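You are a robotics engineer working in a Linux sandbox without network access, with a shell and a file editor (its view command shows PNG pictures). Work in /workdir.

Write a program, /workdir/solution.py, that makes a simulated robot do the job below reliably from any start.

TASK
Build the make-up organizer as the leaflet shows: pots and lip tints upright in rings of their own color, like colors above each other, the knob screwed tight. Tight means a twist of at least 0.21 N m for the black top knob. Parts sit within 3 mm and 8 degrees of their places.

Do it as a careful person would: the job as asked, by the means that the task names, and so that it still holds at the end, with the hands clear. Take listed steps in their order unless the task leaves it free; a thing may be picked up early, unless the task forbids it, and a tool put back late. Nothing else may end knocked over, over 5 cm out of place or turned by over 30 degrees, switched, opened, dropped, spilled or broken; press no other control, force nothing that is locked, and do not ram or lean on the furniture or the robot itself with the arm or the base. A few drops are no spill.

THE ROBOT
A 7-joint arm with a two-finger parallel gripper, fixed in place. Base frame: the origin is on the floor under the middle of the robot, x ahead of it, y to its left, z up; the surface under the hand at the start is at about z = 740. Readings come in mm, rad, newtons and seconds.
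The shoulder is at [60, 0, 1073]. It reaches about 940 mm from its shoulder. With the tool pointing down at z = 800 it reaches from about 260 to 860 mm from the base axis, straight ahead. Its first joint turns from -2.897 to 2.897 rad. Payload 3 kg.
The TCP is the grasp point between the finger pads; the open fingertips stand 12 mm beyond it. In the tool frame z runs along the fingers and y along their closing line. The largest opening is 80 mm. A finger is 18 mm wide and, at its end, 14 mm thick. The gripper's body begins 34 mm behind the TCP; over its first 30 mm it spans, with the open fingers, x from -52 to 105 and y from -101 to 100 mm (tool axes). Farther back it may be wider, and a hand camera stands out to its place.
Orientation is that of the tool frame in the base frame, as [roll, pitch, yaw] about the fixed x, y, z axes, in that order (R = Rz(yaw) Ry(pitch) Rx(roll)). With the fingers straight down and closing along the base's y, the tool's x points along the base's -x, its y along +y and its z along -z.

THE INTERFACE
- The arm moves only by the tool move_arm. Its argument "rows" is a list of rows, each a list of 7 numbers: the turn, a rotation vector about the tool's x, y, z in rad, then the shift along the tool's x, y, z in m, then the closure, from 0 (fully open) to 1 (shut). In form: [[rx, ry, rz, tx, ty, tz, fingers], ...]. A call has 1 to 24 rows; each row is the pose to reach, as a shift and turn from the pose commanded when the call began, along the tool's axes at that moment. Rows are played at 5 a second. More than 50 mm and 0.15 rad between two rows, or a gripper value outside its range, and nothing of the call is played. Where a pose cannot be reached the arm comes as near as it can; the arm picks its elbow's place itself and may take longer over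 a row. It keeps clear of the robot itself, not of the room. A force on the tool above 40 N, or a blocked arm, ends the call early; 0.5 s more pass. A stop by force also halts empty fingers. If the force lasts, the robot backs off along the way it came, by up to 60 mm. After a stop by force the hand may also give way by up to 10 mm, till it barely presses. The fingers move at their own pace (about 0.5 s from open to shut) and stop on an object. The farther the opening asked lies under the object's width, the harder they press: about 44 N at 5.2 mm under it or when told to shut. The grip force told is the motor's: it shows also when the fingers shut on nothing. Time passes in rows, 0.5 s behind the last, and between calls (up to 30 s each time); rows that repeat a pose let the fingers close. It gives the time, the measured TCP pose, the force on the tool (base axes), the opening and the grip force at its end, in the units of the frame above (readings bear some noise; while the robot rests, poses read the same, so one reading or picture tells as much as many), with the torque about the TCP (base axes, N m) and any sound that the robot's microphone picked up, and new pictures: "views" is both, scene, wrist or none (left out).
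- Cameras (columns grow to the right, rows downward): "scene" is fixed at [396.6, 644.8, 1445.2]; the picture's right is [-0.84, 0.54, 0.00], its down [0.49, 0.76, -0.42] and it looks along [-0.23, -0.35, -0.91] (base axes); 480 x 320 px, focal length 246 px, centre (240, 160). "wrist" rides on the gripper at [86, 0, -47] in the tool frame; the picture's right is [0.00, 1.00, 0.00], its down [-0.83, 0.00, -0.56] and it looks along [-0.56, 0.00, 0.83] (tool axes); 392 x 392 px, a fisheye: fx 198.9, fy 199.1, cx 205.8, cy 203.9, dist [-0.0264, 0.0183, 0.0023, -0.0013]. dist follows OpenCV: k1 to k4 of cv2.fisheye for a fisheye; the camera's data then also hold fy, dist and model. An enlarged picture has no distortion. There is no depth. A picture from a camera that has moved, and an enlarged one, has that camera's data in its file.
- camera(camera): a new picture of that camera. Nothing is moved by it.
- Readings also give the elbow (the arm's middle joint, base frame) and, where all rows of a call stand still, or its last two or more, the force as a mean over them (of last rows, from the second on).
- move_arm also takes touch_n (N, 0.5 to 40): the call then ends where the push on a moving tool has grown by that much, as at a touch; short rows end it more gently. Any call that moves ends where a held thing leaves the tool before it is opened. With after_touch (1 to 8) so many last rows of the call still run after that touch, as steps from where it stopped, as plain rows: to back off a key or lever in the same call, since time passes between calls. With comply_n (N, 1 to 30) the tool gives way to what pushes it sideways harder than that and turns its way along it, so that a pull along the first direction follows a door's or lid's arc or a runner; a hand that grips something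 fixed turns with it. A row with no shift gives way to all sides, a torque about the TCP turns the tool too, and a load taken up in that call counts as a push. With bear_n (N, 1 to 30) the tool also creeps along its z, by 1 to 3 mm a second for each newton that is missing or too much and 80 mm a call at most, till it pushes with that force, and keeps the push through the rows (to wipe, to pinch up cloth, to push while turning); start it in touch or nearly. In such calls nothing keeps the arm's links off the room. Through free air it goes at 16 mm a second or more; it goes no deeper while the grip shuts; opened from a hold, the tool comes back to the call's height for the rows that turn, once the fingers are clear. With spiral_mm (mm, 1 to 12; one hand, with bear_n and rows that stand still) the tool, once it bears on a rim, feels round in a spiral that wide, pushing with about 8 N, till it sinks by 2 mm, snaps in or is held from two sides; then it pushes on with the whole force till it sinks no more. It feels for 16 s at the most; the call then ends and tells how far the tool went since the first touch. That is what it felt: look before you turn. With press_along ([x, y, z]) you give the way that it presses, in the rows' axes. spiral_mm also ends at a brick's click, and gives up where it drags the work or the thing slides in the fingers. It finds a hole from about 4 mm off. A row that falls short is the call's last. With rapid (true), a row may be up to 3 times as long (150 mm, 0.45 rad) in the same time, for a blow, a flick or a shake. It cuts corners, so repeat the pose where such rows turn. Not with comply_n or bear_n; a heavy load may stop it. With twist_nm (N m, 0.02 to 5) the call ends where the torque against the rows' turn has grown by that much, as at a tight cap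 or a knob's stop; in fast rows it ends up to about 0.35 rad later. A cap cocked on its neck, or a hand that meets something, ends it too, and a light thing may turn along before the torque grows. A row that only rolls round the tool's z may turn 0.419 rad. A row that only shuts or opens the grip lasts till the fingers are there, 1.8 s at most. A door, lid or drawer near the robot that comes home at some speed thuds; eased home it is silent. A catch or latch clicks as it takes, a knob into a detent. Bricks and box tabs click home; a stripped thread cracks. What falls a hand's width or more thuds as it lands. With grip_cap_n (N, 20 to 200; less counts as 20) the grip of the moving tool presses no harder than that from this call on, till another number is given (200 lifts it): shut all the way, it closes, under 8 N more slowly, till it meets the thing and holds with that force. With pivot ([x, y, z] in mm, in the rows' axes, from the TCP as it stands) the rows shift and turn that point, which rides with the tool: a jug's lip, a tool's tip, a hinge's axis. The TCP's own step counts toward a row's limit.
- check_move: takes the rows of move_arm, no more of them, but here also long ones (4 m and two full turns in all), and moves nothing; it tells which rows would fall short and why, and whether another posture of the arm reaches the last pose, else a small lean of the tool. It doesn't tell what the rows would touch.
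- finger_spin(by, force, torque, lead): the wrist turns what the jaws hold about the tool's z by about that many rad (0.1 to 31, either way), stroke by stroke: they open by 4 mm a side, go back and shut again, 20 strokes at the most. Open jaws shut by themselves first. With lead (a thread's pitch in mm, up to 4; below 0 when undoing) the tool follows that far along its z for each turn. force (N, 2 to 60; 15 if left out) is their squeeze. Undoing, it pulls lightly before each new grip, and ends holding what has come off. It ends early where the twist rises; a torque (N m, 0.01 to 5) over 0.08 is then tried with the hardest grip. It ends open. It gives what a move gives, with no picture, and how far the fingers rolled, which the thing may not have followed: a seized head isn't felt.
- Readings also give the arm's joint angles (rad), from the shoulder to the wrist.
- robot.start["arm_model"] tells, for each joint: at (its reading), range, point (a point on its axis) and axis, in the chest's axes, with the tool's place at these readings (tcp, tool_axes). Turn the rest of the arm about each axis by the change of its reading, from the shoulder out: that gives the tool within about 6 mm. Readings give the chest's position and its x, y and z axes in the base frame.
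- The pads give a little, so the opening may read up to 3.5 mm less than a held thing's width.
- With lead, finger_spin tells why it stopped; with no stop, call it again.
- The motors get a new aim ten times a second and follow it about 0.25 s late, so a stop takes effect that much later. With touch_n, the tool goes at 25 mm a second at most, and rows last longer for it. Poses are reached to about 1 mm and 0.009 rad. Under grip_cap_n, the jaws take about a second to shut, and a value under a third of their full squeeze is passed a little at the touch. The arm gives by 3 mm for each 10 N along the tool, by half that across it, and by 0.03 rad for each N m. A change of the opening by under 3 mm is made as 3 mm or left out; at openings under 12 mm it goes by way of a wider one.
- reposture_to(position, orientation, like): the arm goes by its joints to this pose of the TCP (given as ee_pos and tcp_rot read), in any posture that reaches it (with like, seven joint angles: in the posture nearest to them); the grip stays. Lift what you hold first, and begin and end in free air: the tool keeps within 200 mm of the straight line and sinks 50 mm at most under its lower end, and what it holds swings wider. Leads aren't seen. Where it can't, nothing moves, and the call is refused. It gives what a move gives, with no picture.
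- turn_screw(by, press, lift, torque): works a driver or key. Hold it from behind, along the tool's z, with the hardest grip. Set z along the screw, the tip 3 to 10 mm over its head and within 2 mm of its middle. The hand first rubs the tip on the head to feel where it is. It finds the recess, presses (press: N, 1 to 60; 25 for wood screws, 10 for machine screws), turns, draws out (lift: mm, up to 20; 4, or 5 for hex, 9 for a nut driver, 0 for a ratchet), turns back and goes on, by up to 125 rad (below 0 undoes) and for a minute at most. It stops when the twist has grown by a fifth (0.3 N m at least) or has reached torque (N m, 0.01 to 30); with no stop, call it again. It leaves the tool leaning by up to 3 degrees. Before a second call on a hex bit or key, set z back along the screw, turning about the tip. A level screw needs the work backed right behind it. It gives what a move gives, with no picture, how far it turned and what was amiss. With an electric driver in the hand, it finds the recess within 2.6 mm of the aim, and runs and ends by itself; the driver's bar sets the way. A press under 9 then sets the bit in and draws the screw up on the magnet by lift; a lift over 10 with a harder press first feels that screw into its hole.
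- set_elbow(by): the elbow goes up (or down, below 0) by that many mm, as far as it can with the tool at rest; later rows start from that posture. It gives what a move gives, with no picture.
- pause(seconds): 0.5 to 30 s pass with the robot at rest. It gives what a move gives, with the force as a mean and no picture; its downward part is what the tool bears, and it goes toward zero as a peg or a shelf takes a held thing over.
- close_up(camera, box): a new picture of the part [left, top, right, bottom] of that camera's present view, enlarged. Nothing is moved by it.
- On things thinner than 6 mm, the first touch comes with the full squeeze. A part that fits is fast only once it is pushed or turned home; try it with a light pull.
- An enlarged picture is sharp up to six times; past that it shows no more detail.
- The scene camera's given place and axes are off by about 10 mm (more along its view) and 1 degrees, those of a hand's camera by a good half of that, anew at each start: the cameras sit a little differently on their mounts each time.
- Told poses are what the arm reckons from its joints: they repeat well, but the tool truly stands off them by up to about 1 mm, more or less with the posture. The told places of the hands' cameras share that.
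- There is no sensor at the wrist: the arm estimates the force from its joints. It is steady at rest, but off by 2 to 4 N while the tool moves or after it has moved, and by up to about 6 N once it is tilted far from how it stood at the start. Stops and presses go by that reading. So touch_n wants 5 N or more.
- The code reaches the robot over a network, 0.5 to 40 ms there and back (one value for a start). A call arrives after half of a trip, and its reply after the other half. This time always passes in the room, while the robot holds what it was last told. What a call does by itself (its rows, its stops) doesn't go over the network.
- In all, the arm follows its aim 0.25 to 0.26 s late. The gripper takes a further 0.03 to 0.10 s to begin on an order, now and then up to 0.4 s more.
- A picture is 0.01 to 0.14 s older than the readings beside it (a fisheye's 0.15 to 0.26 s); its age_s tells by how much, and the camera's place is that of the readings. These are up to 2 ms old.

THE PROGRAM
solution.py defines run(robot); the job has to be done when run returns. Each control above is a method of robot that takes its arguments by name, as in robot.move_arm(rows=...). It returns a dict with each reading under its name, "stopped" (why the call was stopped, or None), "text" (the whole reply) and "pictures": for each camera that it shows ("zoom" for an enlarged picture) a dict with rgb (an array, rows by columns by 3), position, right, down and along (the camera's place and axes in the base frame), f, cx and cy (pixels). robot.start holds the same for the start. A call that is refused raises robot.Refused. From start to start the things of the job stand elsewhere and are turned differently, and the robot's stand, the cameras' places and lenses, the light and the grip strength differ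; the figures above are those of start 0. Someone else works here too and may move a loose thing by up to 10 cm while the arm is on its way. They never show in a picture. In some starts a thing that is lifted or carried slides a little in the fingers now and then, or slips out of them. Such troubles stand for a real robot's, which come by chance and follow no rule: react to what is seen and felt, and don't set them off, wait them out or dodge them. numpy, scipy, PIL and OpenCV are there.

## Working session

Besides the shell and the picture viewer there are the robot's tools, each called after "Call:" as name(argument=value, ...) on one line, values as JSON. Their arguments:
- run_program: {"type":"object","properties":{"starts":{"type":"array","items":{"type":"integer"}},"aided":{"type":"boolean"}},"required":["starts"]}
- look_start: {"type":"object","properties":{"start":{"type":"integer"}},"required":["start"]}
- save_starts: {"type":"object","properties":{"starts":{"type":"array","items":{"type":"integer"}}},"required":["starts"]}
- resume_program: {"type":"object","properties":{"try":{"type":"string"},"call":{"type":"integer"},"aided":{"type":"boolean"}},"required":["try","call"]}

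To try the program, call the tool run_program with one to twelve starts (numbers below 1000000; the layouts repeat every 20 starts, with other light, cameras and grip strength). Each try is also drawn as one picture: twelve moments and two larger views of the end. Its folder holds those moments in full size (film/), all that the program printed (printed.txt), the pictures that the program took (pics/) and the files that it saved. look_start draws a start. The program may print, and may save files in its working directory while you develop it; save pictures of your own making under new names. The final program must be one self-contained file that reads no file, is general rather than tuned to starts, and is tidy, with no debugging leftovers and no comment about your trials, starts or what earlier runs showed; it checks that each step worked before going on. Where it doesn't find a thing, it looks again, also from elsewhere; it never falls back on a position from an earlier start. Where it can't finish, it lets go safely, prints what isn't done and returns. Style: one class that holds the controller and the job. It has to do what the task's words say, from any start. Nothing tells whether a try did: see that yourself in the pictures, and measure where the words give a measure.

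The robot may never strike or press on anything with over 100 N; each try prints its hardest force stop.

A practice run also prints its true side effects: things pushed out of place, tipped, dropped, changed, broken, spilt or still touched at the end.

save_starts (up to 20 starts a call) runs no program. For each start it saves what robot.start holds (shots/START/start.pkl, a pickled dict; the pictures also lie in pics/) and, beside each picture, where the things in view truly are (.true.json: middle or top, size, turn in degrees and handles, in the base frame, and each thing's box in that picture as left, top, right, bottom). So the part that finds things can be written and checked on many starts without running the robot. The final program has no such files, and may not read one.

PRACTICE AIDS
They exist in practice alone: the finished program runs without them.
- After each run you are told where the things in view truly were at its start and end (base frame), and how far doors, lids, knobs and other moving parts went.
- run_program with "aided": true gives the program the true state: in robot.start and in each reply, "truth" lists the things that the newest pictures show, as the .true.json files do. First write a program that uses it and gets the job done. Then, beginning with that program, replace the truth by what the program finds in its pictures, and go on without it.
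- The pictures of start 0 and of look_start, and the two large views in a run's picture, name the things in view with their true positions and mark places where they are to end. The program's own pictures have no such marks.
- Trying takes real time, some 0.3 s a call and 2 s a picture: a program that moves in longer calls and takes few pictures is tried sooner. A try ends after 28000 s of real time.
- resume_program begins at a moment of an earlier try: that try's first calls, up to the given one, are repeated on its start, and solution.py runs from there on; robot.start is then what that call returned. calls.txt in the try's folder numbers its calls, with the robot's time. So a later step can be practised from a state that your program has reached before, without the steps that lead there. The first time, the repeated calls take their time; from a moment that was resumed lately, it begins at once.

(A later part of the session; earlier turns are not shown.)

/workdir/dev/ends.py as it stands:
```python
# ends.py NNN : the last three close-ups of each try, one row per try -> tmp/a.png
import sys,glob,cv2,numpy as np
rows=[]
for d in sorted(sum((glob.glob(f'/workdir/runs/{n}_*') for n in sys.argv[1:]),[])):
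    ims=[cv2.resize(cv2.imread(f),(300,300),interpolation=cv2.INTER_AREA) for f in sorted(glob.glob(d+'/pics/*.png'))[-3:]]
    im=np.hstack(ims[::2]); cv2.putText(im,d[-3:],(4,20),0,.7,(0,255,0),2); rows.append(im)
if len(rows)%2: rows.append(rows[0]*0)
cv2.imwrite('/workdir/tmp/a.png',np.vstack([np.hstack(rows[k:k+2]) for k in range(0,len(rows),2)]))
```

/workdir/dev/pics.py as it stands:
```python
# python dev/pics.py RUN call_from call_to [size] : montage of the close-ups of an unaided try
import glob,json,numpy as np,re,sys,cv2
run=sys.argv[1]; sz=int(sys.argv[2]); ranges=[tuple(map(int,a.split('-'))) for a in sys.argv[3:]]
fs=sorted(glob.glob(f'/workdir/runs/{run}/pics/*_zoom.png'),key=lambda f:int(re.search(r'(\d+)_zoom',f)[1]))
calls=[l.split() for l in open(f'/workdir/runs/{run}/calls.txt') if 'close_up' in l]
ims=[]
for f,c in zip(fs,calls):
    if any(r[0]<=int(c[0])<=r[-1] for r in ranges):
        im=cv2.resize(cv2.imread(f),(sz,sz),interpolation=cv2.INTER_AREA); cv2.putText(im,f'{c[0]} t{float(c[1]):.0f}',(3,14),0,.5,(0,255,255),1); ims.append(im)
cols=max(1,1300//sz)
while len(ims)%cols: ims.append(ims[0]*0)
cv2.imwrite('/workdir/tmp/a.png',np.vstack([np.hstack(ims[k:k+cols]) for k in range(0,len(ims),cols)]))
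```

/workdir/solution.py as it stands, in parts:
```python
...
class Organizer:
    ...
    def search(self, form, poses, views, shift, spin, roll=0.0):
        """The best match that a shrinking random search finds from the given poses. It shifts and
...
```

View /workdir/tmp/a.png

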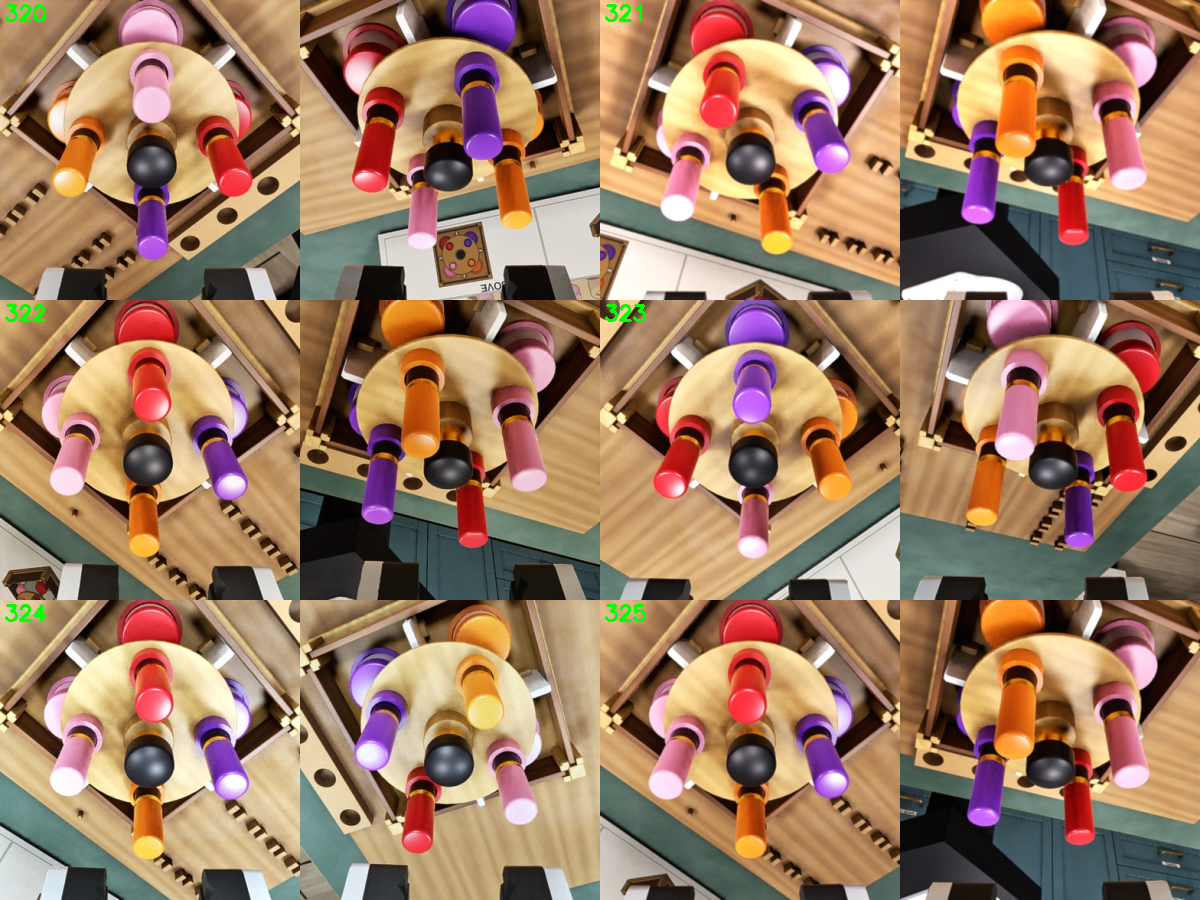

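Call:
run_program(starts=[326,327,328,329])

```text
start 326: the program ran to its end; ended at 1076 s after 518 calls; force stops 0; side effects: none; picture: runs/076_start326/film.png
truly, at the start (base frame, mm): long side rail middle [226.0, 651.0, 767.0], turned 45.0 degrees; white divider middle [117.0, 541.0, 775.0], turned 45.0 degrees; long side rail middle [251.0, 626.0, 767.0], turned 45.0 degrees; white divider middle [141.0, 516.0, 775.0], turned 45.0 degrees; long side rail middle [276.0, 601.0, 767.0], turned 45.0 degrees; white divider middle [166.0, 491.0, 775.0], turned 45.0 degrees; long side rail middle [300.0, 576.0, 767.0], turned 45.0 degrees; white divider middle [191.0, 467.0, 775.0], turned 45.0 degrees; red blush pot middle [512.0, 174.0, 762.0], turned -153.0 degrees; pink blush pot middle [376.0, 242.0, 768.0], turned -45.0 degrees; orange blush pot middle [428.0, 116.0, 762.0], turned 80.0 degrees; purple blush pot middle [442.0, 286.0, 768.0], turned 46.0 degrees; round upper tier middle [549.0, 352.0, 763.0], turned 45.0 degrees; brass collar middle [408.0, 583.0, 759.0], turned 66.0 degrees; red lip tint middle [244.0, 350.0, 787.0], turned -45.0 degrees; pink lip tint middle [286.0, 243.0, 775.0], turned -165.0 degrees
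truly, at the end (base frame, mm): long side rail middle [300.0, 369.0, 781.0], turned -45.0 degrees; white divider middle [327.0, 457.0, 789.0], turned 135.0 degrees; long side rail middle [414.0, 369.0, 781.0], turned 45.0 degrees; white divider middle [326.0, 397.0, 789.0], turned -135.0 degrees; long side rail middle [414.0, 484.0, 781.0], turned -45.0 degrees; white divider middle [387.0, 397.0, 789.0], turned -45.0 degrees; long side rail middle [299.0, 485.0, 781.0], turned 45.0 degrees; white divider middle [387.0, 458.0, 789.0], turned 45.0 degrees; red blush pot middle [357.0, 367.0, 782.0], turned -19.0 degrees; pink blush pot middle [416.0, 427.0, 782.0], turned -75.0 degrees; orange blush pot middle [357.0, 487.0, 782.0], turned 117.0 degrees; purple blush pot middle [297.0, 428.0, 782.0], turned -74.0 degrees; round upper tier middle [357.0, 427.0, 829.0], turned -45.0 degrees; brass collar middle [357.0, 428.0, 847.0], turned 51.0 degrees; red lip tint middle [357.0, 382.0, 857.0], turned -95.0 degrees; pink lip tint middle [402.0, 427.0, 857.0], turned -170.0 degrees
The organizer is built.

start 327: the program ran to its end; ended at 1122 s after 574 calls; force stops 0; side effects: none; picture: runs/076_start327/film.png
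truly, at the start (base frame, mm): long side rail middle [297.0, 792.0, 767.0], turned 45.0 degrees; white divider middle [187.0, 682.0, 775.0], turned 45.0 degrees; long side rail middle [322.0, 767.0, 767.0], turned 45.0 degrees; white divider middle [212.0, 658.0, 775.0], turned 45.0 degrees; long side rail middle [346.0, 742.0, 767.0], turned 45.0 degrees; white divider middle [237.0, 633.0, 775.0], turned 45.0 degrees; long side rail middle [371.0, 718.0, 767.0], turned 45.0 degrees; white divider middle [262.0, 608.0, 775.0], turned 45.0 degrees; red blush pot middle [646.0, 346.0, 756.0], turned -51.0 degrees; pink blush pot middle [460.0, 358.0, 768.0], turned 49.0 degrees; orange blush pot middle [455.0, 264.0, 760.0], turned -49.0 degrees; purple blush pot middle [525.0, 441.0, 768.0], turned 176.0 degrees; round upper tier middle [620.0, 493.0, 763.0], turned 45.0 degrees; brass collar middle [448.0, 745.0, 759.0], turned 157.0 degrees; red lip tint middle [412.0, 327.0, 775.0], turned 95.0 degrees; pink lip tint middle [447.0, 412.0, 787.0], turned -33.0 degrees
truly, at the end (base frame, mm): long side rail middle [486.0, 626.0, 781.0], turned 135.0 degrees; white divider middle [399.0, 599.0, 789.0], turned -45.0 degrees; long side rail middle [371.0, 512.0, 781.0], turned 135.0 degrees; white divider middle [459.0, 539.0, 789.0], turned 135.0 degrees; long side rail middle [485.0, 512.0, 781.0], turned 45.0 degrees; white divider middle [398.0, 539.0, 789.0], turned 45.0 degrees; long side rail middle [370.0, 626.0, 781.0], turned 45.0 degrees; white divider middle [458.0, 600.0, 789.0], turned 45.0 degrees; red blush pot middle [428.0, 510.0, 782.0], turned -36.0 degrees; pink blush pot middle [488.0, 569.0, 782.0], turned 169.0 degrees; orange blush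 pot middle [428.0, 629.0, 782.0], turned -112.0 degrees; purple blush pot middle [369.0, 570.0, 782.0], turned 10.0 degrees; round upper tier middle [428.0, 569.0, 829.0], turned -45.0 degrees; brass collar middle [428.0, 569.0, 847.0], turned 157.0 degrees; red lip tint middle [429.0, 524.0, 857.0], turned 95.0 degrees; pink lip tint middle [474.0, 568.0, 857.0], turned -3.0 degrees
The organizer is built.

start 328: the program ran to its end; ended at 1278 s after 635 calls; force stops 1, the hardest at 49 N; side effects: none; picture: runs/076_start328/film.png
truly, at the start (base frame, mm): long side rail middle [226.0, 721.0, 767.0], turned 45.0 degrees; white divider middle [117.0, 612.0, 775.0], turned 45.0 degrees; long side rail middle [251.0, 697.0, 767.0], turned 45.0 degrees; white divider middle [141.0, 587.0, 775.0], turned 45.0 degrees; long side rail middle [276.0, 672.0, 767.0], turned 45.0 degrees; white divider middle [166.0, 562.0, 775.0], turned 45.0 degrees; long side rail middle [300.0, 647.0, 767.0], turned 45.0 degrees; white divider middle [191.0, 537.0, 775.0], turned 45.0 degrees; red blush pot middle [563.0, 269.0, 756.0], turned 174.0 degrees; pink blush pot middle [376.0, 313.0, 768.0], turned -45.0 degrees; orange blush pot middle [469.0, 194.0, 756.0], turned 12.0 degrees; purple blush pot middle [431.0, 368.0, 768.0], turned -45.0 degrees; round upper tier middle [549.0, 422.0, 763.0], turned 45.0 degrees; brass collar middle [445.0, 609.0, 759.0], turned -148.0 degrees; red lip tint middle [293.0, 315.0, 775.0], turned 162.0 degrees; pink lip tint middle [351.0, 262.0, 775.0], turned -114.0 degrees
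truly, at the end (base frame, mm): long side rail middle [299.0, 555.0, 781.0], turned 45.0 degrees; white divider middle [327.0, 528.0, 789.0], turned 135.0 degrees; long side rail middle [300.0, 440.0, 781.0], turned -45.0 degrees; white divider middle [388.0, 468.0, 789.0], turned 135.0 degrees; long side rail middle [415.0, 555.0, 781.0], turned -45.0 degrees; white divider middle [326.0, 468.0, 789.0], turned 45.0 degrees; long side rail middle [415.0, 441.0, 781.0], turned 45.0 degrees; white divider middle [388.0, 529.0, 789.0], turned 45.0 degrees; pink blush pot middle [416.0, 499.0, 782.0], turned -76.0 degrees; orange blush pot middle [357.0, 558.0, 782.0], turned 72.0 degrees; purple blush pot middle [298.0, 498.0, 782.0], turned 165.0 degrees; round upper tier middle [357.0, 499.0, 829.0], turned -45.0 degrees; brass collar middle [356.0, 498.0, 847.0], turned -142.0 degrees; red lip tint middle [357.0, 453.0, 857.0], turned -178.0 degrees; pink lip tint middle [401.0, 499.0, 857.0], turned -69.0 degrees; orange lip tint middle [357.0, 543.0, 857.0], turned 158.0 degrees
Trying again: a move was cut short: stopped in row 8: the force on the tool passed its limit at 49 N (the readings are from after the stop); the commanded pose is now the measured one.
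The organizer is built.

start 329: the program ran to its end; ended at 1119 s after 536 calls; force stops 0; side effects: none; picture: runs/076_start329/film.png
truly, at the start (base frame, mm): long side rail middle [297.0, 651.0, 767.0], turned 45.0 degrees; white divider middle [187.0, 541.0, 775.0], turned 45.0 degrees; long side rail middle [322.0, 626.0, 767.0], turned 45.0 degrees; white divider middle [212.0, 516.0, 775.0], turned 45.0 degrees; long side rail middle [346.0, 601.0, 767.0], turned 45.0 degrees; white divider middle [237.0, 491.0, 775.0], turned 45.0 degrees; long side rail middle [371.0, 576.0, 767.0], turned 45.0 degrees; white divider middle [262.0, 467.0, 775.0], turned 45.0 degrees; red blush pot middle [678.0, 260.0, 756.0], turned -53.0 degrees; pink blush pot middle [447.0, 242.0, 768.0], turned -45.0 degrees; orange blush pot middle [540.0, 181.0, 768.0], turned -78.0 degrees; purple blush pot middle [502.0, 308.0, 768.0], turned 122.0 degrees; round upper tier middle [620.0, 352.0, 763.0], turned 45.0 degrees; brass collar middle [496.0, 570.0, 759.0], turned 133.0 degrees; red lip tint middle [235.0, 371.0, 775.0], turned 79.0 degrees; pink lip tint middle [408.0, 202.0, 775.0], turned -26.0 degrees
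truly, at the end (base frame, mm): long side rail middle [370.0, 369.0, 781.0], turned -45.0 degrees; white divider middle [397.0, 458.0, 789.0], turned 135.0 degrees; long side rail middle [484.0, 370.0, 781.0], turned 45.0 degrees; long side rail middle [484.0, 484.0, 781.0], turned -45.0 degrees; white divider middle [397.0, 397.0, 789.0], turned 45.0 degrees; long side rail middle [371.0, 485.0, 781.0], turned 45.0 degrees; red blush pot middle [428.0, 368.0, 782.0], turned 66.0 degrees; pink blush pot middle [486.0, 427.0, 782.0], turned -60.0 degrees; orange blush pot middle [428.0, 487.0, 782.0], turned -63.0 degrees; purple blush pot middle [368.0, 428.0, 782.0], turned 47.0 degrees; round upper tier middle [427.0, 428.0, 829.0], turned -47.0 degrees; red lip tint middle [426.0, 382.0, 857.0], turned 77.0 degrees; pink lip tint middle [472.0, 426.0, 857.0], turned -27.0 degrees; orange lip tint middle [429.0, 472.0, 857.0], turned -114.0 degrees; purple lip tint middle [382.0, 429.0, 857.0], turned 102.0 degrees; black top knob middle [427.0, 427.0, 865.0], turned -145.0 degrees
The organizer is built.
```

Call:
run_program(starts=[331,333,334,335])

```text
start 331: the program ran to its end; ended at 1290 s after 611 calls; force stops 0; side effects: none; picture: runs/077_start331/film.png
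truly, at the start (base frame, mm): long side rail middle [297.0, 580.0, 767.0], turned 45.0 degrees; white divider middle [187.0, 470.0, 775.0], turned 45.0 degrees; long side rail middle [322.0, 555.0, 767.0], turned 45.0 degrees; white divider middle [212.0, 446.0, 775.0], turned 45.0 degrees; long side rail middle [346.0, 530.0, 767.0], turned 45.0 degrees; white divider middle [237.0, 421.0, 775.0], turned 45.0 degrees; long side rail middle [371.0, 506.0, 767.0], turned 45.0 degrees; white divider middle [262.0, 396.0, 775.0], turned 45.0 degrees; red blush pot middle [591.0, 112.0, 762.0], turned 129.0 degrees; pink blush pot middle [396.0, 133.0, 756.0], turned -3.0 degrees; orange blush pot middle [477.0, 28.0, 760.0], turned 136.0 degrees; purple blush pot middle [502.0, 226.0, 768.0], turned -45.0 degrees; round upper tier middle [635.0, 266.0, 763.0], turned -90.0 degrees; brass collar middle [502.0, 527.0, 750.0], turned 135.0 degrees; red lip tint middle [332.0, 215.0, 775.0], turned 24.0 degrees; pink lip tint middle [385.0, 209.0, 787.0], turned -45.0 degrees
truly, at the end (base frame, mm): long side rail middle [371.0, 300.0, 781.0], turned -45.0 degrees; white divider middle [397.0, 388.0, 789.0], turned 135.0 degrees; long side rail middle [486.0, 300.0, 781.0], turned 45.0 degrees; white divider middle [459.0, 388.0, 789.0], turned 45.0 degrees; long side rail middle [486.0, 414.0, 781.0], turned -45.0 degrees; white divider middle [398.0, 327.0, 789.0], turned -135.0 degrees; long side rail middle [371.0, 415.0, 781.0], turned 45.0 degrees; white divider middle [459.0, 326.0, 789.0], turned -45.0 degrees; red blush pot middle [429.0, 298.0, 782.0], turned -97.0 degrees; pink blush pot middle [488.0, 357.0, 782.0], turned 26.0 degrees; orange blush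 pot middle [428.0, 416.0, 782.0], turned 66.0 degrees; purple blush pot middle [369.0, 358.0, 782.0], turned -90.0 degrees; round upper tier middle [428.0, 357.0, 829.0], turned -46.0 degrees; brass collar middle [428.0, 356.0, 847.0], turned -57.0 degrees; red lip tint middle [428.0, 311.0, 857.0], turned -42.0 degrees; pink lip tint middle [474.0, 356.0, 857.0], turned 14.0 degrees
The organizer is built.

start 333: the program ran to its end; ended at 1120 s after 525 calls; force stops 0; side effects: none; picture: runs/077_start333/film.png
truly, at the start (base frame, mm): long side rail middle [262.0, 757.0, 767.0], turned 45.0 degrees; white divider middle [152.0, 647.0, 775.0], turned 45.0 degrees; long side rail middle [286.0, 732.0, 767.0], turned 45.0 degrees; white divider middle [177.0, 622.0, 775.0], turned 45.0 degrees; long side rail middle [311.0, 707.0, 767.0], turned 45.0 degrees; white divider middle [202.0, 598.0, 775.0], turned 45.0 degrees; long side rail middle [336.0, 682.0, 767.0], turned 45.0 degrees; white divider middle [226.0, 573.0, 775.0], turned 45.0 degrees; red blush pot middle [549.0, 328.0, 768.0], turned -155.0 degrees; pink blush pot middle [404.0, 363.0, 768.0], turned 145.0 degrees; orange blush pot middle [500.0, 204.0, 756.0], turned -99.0 degrees; purple blush pot middle [467.0, 403.0, 768.0], turned -45.0 degrees; round upper tier middle [585.0, 457.0, 763.0], turned 45.0 degrees; brass collar middle [433.0, 699.0, 759.0], turned -71.0 degrees; red lip tint middle [313.0, 366.0, 775.0], turned -57.0 degrees; pink lip tint middle [254.0, 421.0, 775.0], turned -39.0 degrees
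truly, at the end (base frame, mm): long side rail middle [451.0, 591.0, 781.0], turned 135.0 degrees; white divider middle [362.0, 564.0, 789.0], turned 135.0 degrees; long side rail middle [336.0, 477.0, 781.0], turned 135.0 degrees; white divider middle [424.0, 565.0, 789.0], turned -135.0 degrees; long side rail middle [450.0, 477.0, 781.0], turned 45.0 degrees; white divider middle [423.0, 504.0, 789.0], turned 135.0 degrees; long side rail middle [335.0, 591.0, 781.0], turned 45.0 degrees; white divider middle [362.0, 504.0, 789.0], turned 45.0 degrees; red blush pot middle [393.0, 475.0, 782.0], turned -95.0 degrees; pink blush pot middle [453.0, 535.0, 782.0], turned 161.0 degrees; orange blush pot middle [393.0, 595.0, 782.0], turned -24.0 degrees; purple blush pot middle [334.0, 535.0, 782.0], turned 151.0 degrees; round upper tier middle [393.0, 535.0, 829.0], turned -46.0 degrees; brass collar middle [393.0, 534.0, 847.0], turned -72.0 degrees; red lip tint middle [392.0, 490.0, 857.0], turned -9.0 degrees; pink lip tint middle [439.0, 534.0, 857.0], turned 5.0 degrees
The organizer is built.

start 334: the program ran to its end; ended at 1163 s after 569 calls; force stops 0; side effects: none; picture: runs/077_start334/film.png
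truly, at the start (base frame, mm): long side rail middle [332.0, 686.0, 767.0], turned 45.0 degrees; white divider middle [223.0, 576.0, 775.0], turned 45.0 degrees; long side rail middle [357.0, 661.0, 767.0], turned 45.0 degrees; white divider middle [247.0, 552.0, 775.0], turned 45.0 degrees; long side rail middle [382.0, 636.0, 767.0], turned 45.0 degrees; white divider middle [272.0, 527.0, 775.0], turned 45.0 degrees; long side rail middle [407.0, 612.0, 767.0], turned 45.0 degrees; white divider middle [297.0, 502.0, 775.0], turned 45.0 degrees; red blush pot middle [661.0, 234.0, 756.0], turned -120.0 degrees; pink blush pot middle [482.0, 277.0, 768.0], turned -45.0 degrees; orange blush pot middle [627.0, 168.0, 756.0], turned 89.0 degrees; purple blush pot middle [537.0, 332.0, 768.0], turned -45.0 degrees; round upper tier middle [655.0, 387.0, 763.0], turned 45.0 degrees; brass collar middle [506.0, 631.0, 759.0], turned -99.0 degrees; red lip tint middle [207.0, 470.0, 775.0], turned 2.0 degrees; pink lip tint middle [390.0, 281.0, 775.0], turned 150.0 degrees
truly, at the end (base frame, mm): long side rail middle [405.0, 406.0, 781.0], turned -45.0 degrees; white divider middle [433.0, 493.0, 789.0], turned -45.0 degrees; long side rail middle [521.0, 520.0, 781.0], turned 135.0 degrees; white divider middle [493.0, 433.0, 789.0], turned -45.0 degrees; long side rail middle [520.0, 405.0, 781.0], turned 45.0 degrees; white divider middle [494.0, 493.0, 789.0], turned 45.0 degrees; long side rail middle [405.0, 520.0, 781.0], turned 45.0 degrees; white divider middle [432.0, 433.0, 789.0], turned 45.0 degrees; red blush pot middle [463.0, 404.0, 782.0], turned -150.0 degrees; pink blush pot middle [522.0, 463.0, 782.0], turned -15.0 degrees; orange blush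 pot middle [463.0, 523.0, 782.0], turned -141.0 degrees; purple blush pot middle [404.0, 463.0, 782.0], turned 165.0 degrees; round upper tier middle [463.0, 463.0, 829.0], turned -46.0 degrees; brass collar middle [463.0, 463.0, 847.0], turned -103.0 degrees; red lip tint middle [463.0, 418.0, 857.0], turned -14.0 degrees; pink lip tint middle [509.0, 463.0, 857.0], turned 148.0 degrees
Trying again: the orange pot slipped out of the fingers.
The organizer is built.

start 335: the program ran to its end; ended at 1019 s after 493 calls; force stops 0; side effects: none; picture: runs/077_start335/film.png
truly, at the start (base frame, mm): long side rail middle [261.0, 686.0, 767.0], turned 45.0 degrees; white divider middle [152.0, 576.0, 775.0], turned 45.0 degrees; long side rail middle [286.0, 661.0, 767.0], turned 45.0 degrees; white divider middle [177.0, 552.0, 775.0], turned 45.0 degrees; long side rail middle [311.0, 636.0, 767.0], turned 45.0 degrees; white divider middle [201.0, 527.0, 775.0], turned 45.0 degrees; long side rail middle [336.0, 612.0, 767.0], turned 45.0 degrees; white divider middle [226.0, 502.0, 775.0], turned 45.0 degrees; red blush pot middle [606.0, 230.0, 756.0], turned -156.0 degrees; pink blush pot middle [424.0, 272.0, 768.0], turned 130.0 degrees; orange blush pot middle [500.0, 238.0, 768.0], turned 95.0 degrees; purple blush pot middle [501.0, 335.0, 768.0], turned -45.0 degrees; round upper tier middle [616.0, 393.0, 763.0], turned -33.0 degrees; brass collar middle [535.0, 494.0, 759.0], turned 135.0 degrees; red lip tint middle [250.0, 485.0, 787.0], turned -64.0 degrees; pink lip tint middle [378.0, 243.0, 775.0], turned 132.0 degrees
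truly, at the end (base frame, mm): long side rail middle [335.0, 405.0, 781.0], turned -45.0 degrees; white divider middle [361.0, 493.0, 789.0], turned 135.0 degrees; long side rail middle [449.0, 406.0, 781.0], turned 45.0 degrees; white divider middle [423.0, 494.0, 789.0], turned -135.0 degrees; long side rail middle [450.0, 520.0, 781.0], turned -45.0 degrees; white divider middle [423.0, 433.0, 789.0], turned 135.0 degrees; long side rail middle [335.0, 521.0, 781.0], turned 45.0 degrees; white divider middle [362.0, 434.0, 789.0], turned 45.0 degrees; pink blush pot middle [451.0, 463.0, 782.0], turned 144.0 degrees; orange blush pot middle [392.0, 524.0, 782.0], turned -130.0 degrees; purple blush pot middle [332.0, 464.0, 782.0], turned -180.0 degrees; round upper tier middle [392.0, 464.0, 829.0], turned -45.0 degrees; brass collar middle [392.0, 463.0, 847.0], turned 134.0 degrees; red lip tint middle [392.0, 419.0, 857.0], turned -69.0 degrees; pink lip tint middle [438.0, 464.0, 857.0], turned 162.0 degrees; orange lip tint middle [392.0, 510.0, 857.0], turned 24.0 degrees
The organizer is built.
```

```bash
cd /workdir && python dev/ends.py 076 077 && cp tmp/a.png tmp/ends_76_77.png && python - <<'E'
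import glob,cv2,numpy as np,re
fs=sorted(glob.glob('runs/076_start329/pics/*_zoom.png'),key=lambda f:int(re.search(r'(\d+)_zoom',f)[1]))[-3:]
cv2.imwrite('tmp/end_329.png',np.hstack([cv2.resize(cv2.imread(f),(440,440),interpolation=cv2.INTER_AREA) for f in fs]))
E
python dev/pics.py 076_start328 144 125-640 && cp tmp/a.png tmp/seq_328.png; for d in runs/07[4-7]_start*; do cmp -s solution.py $d/solution.py || echo differs $d; done; cat runs/07[4-7]_start*/printed.txt | cut -c1-110 | sort | uniq -c
```

```text
     20 The organizer is built.
      1 Trying again: a move was cut short: stopped in row 3: the force on the tool passed its limit at 43 N (the read
      1 Trying again: a move was cut short: stopped in row 8: the force on the tool passed its limit at 49 N (the read
      3 Trying again: the brass collar cannot be gripped.
      1 Trying again: the orange pot slipped out of the fingers.
      1 Trying again: the pink tint slipped out of the fingers.
      1 Trying again: the tier slipped out of the fingers.
      1 Trying again: the walnut rail slipped out of the fingers.
      1 Trying again: the white divider slipped out of the fingers.
```

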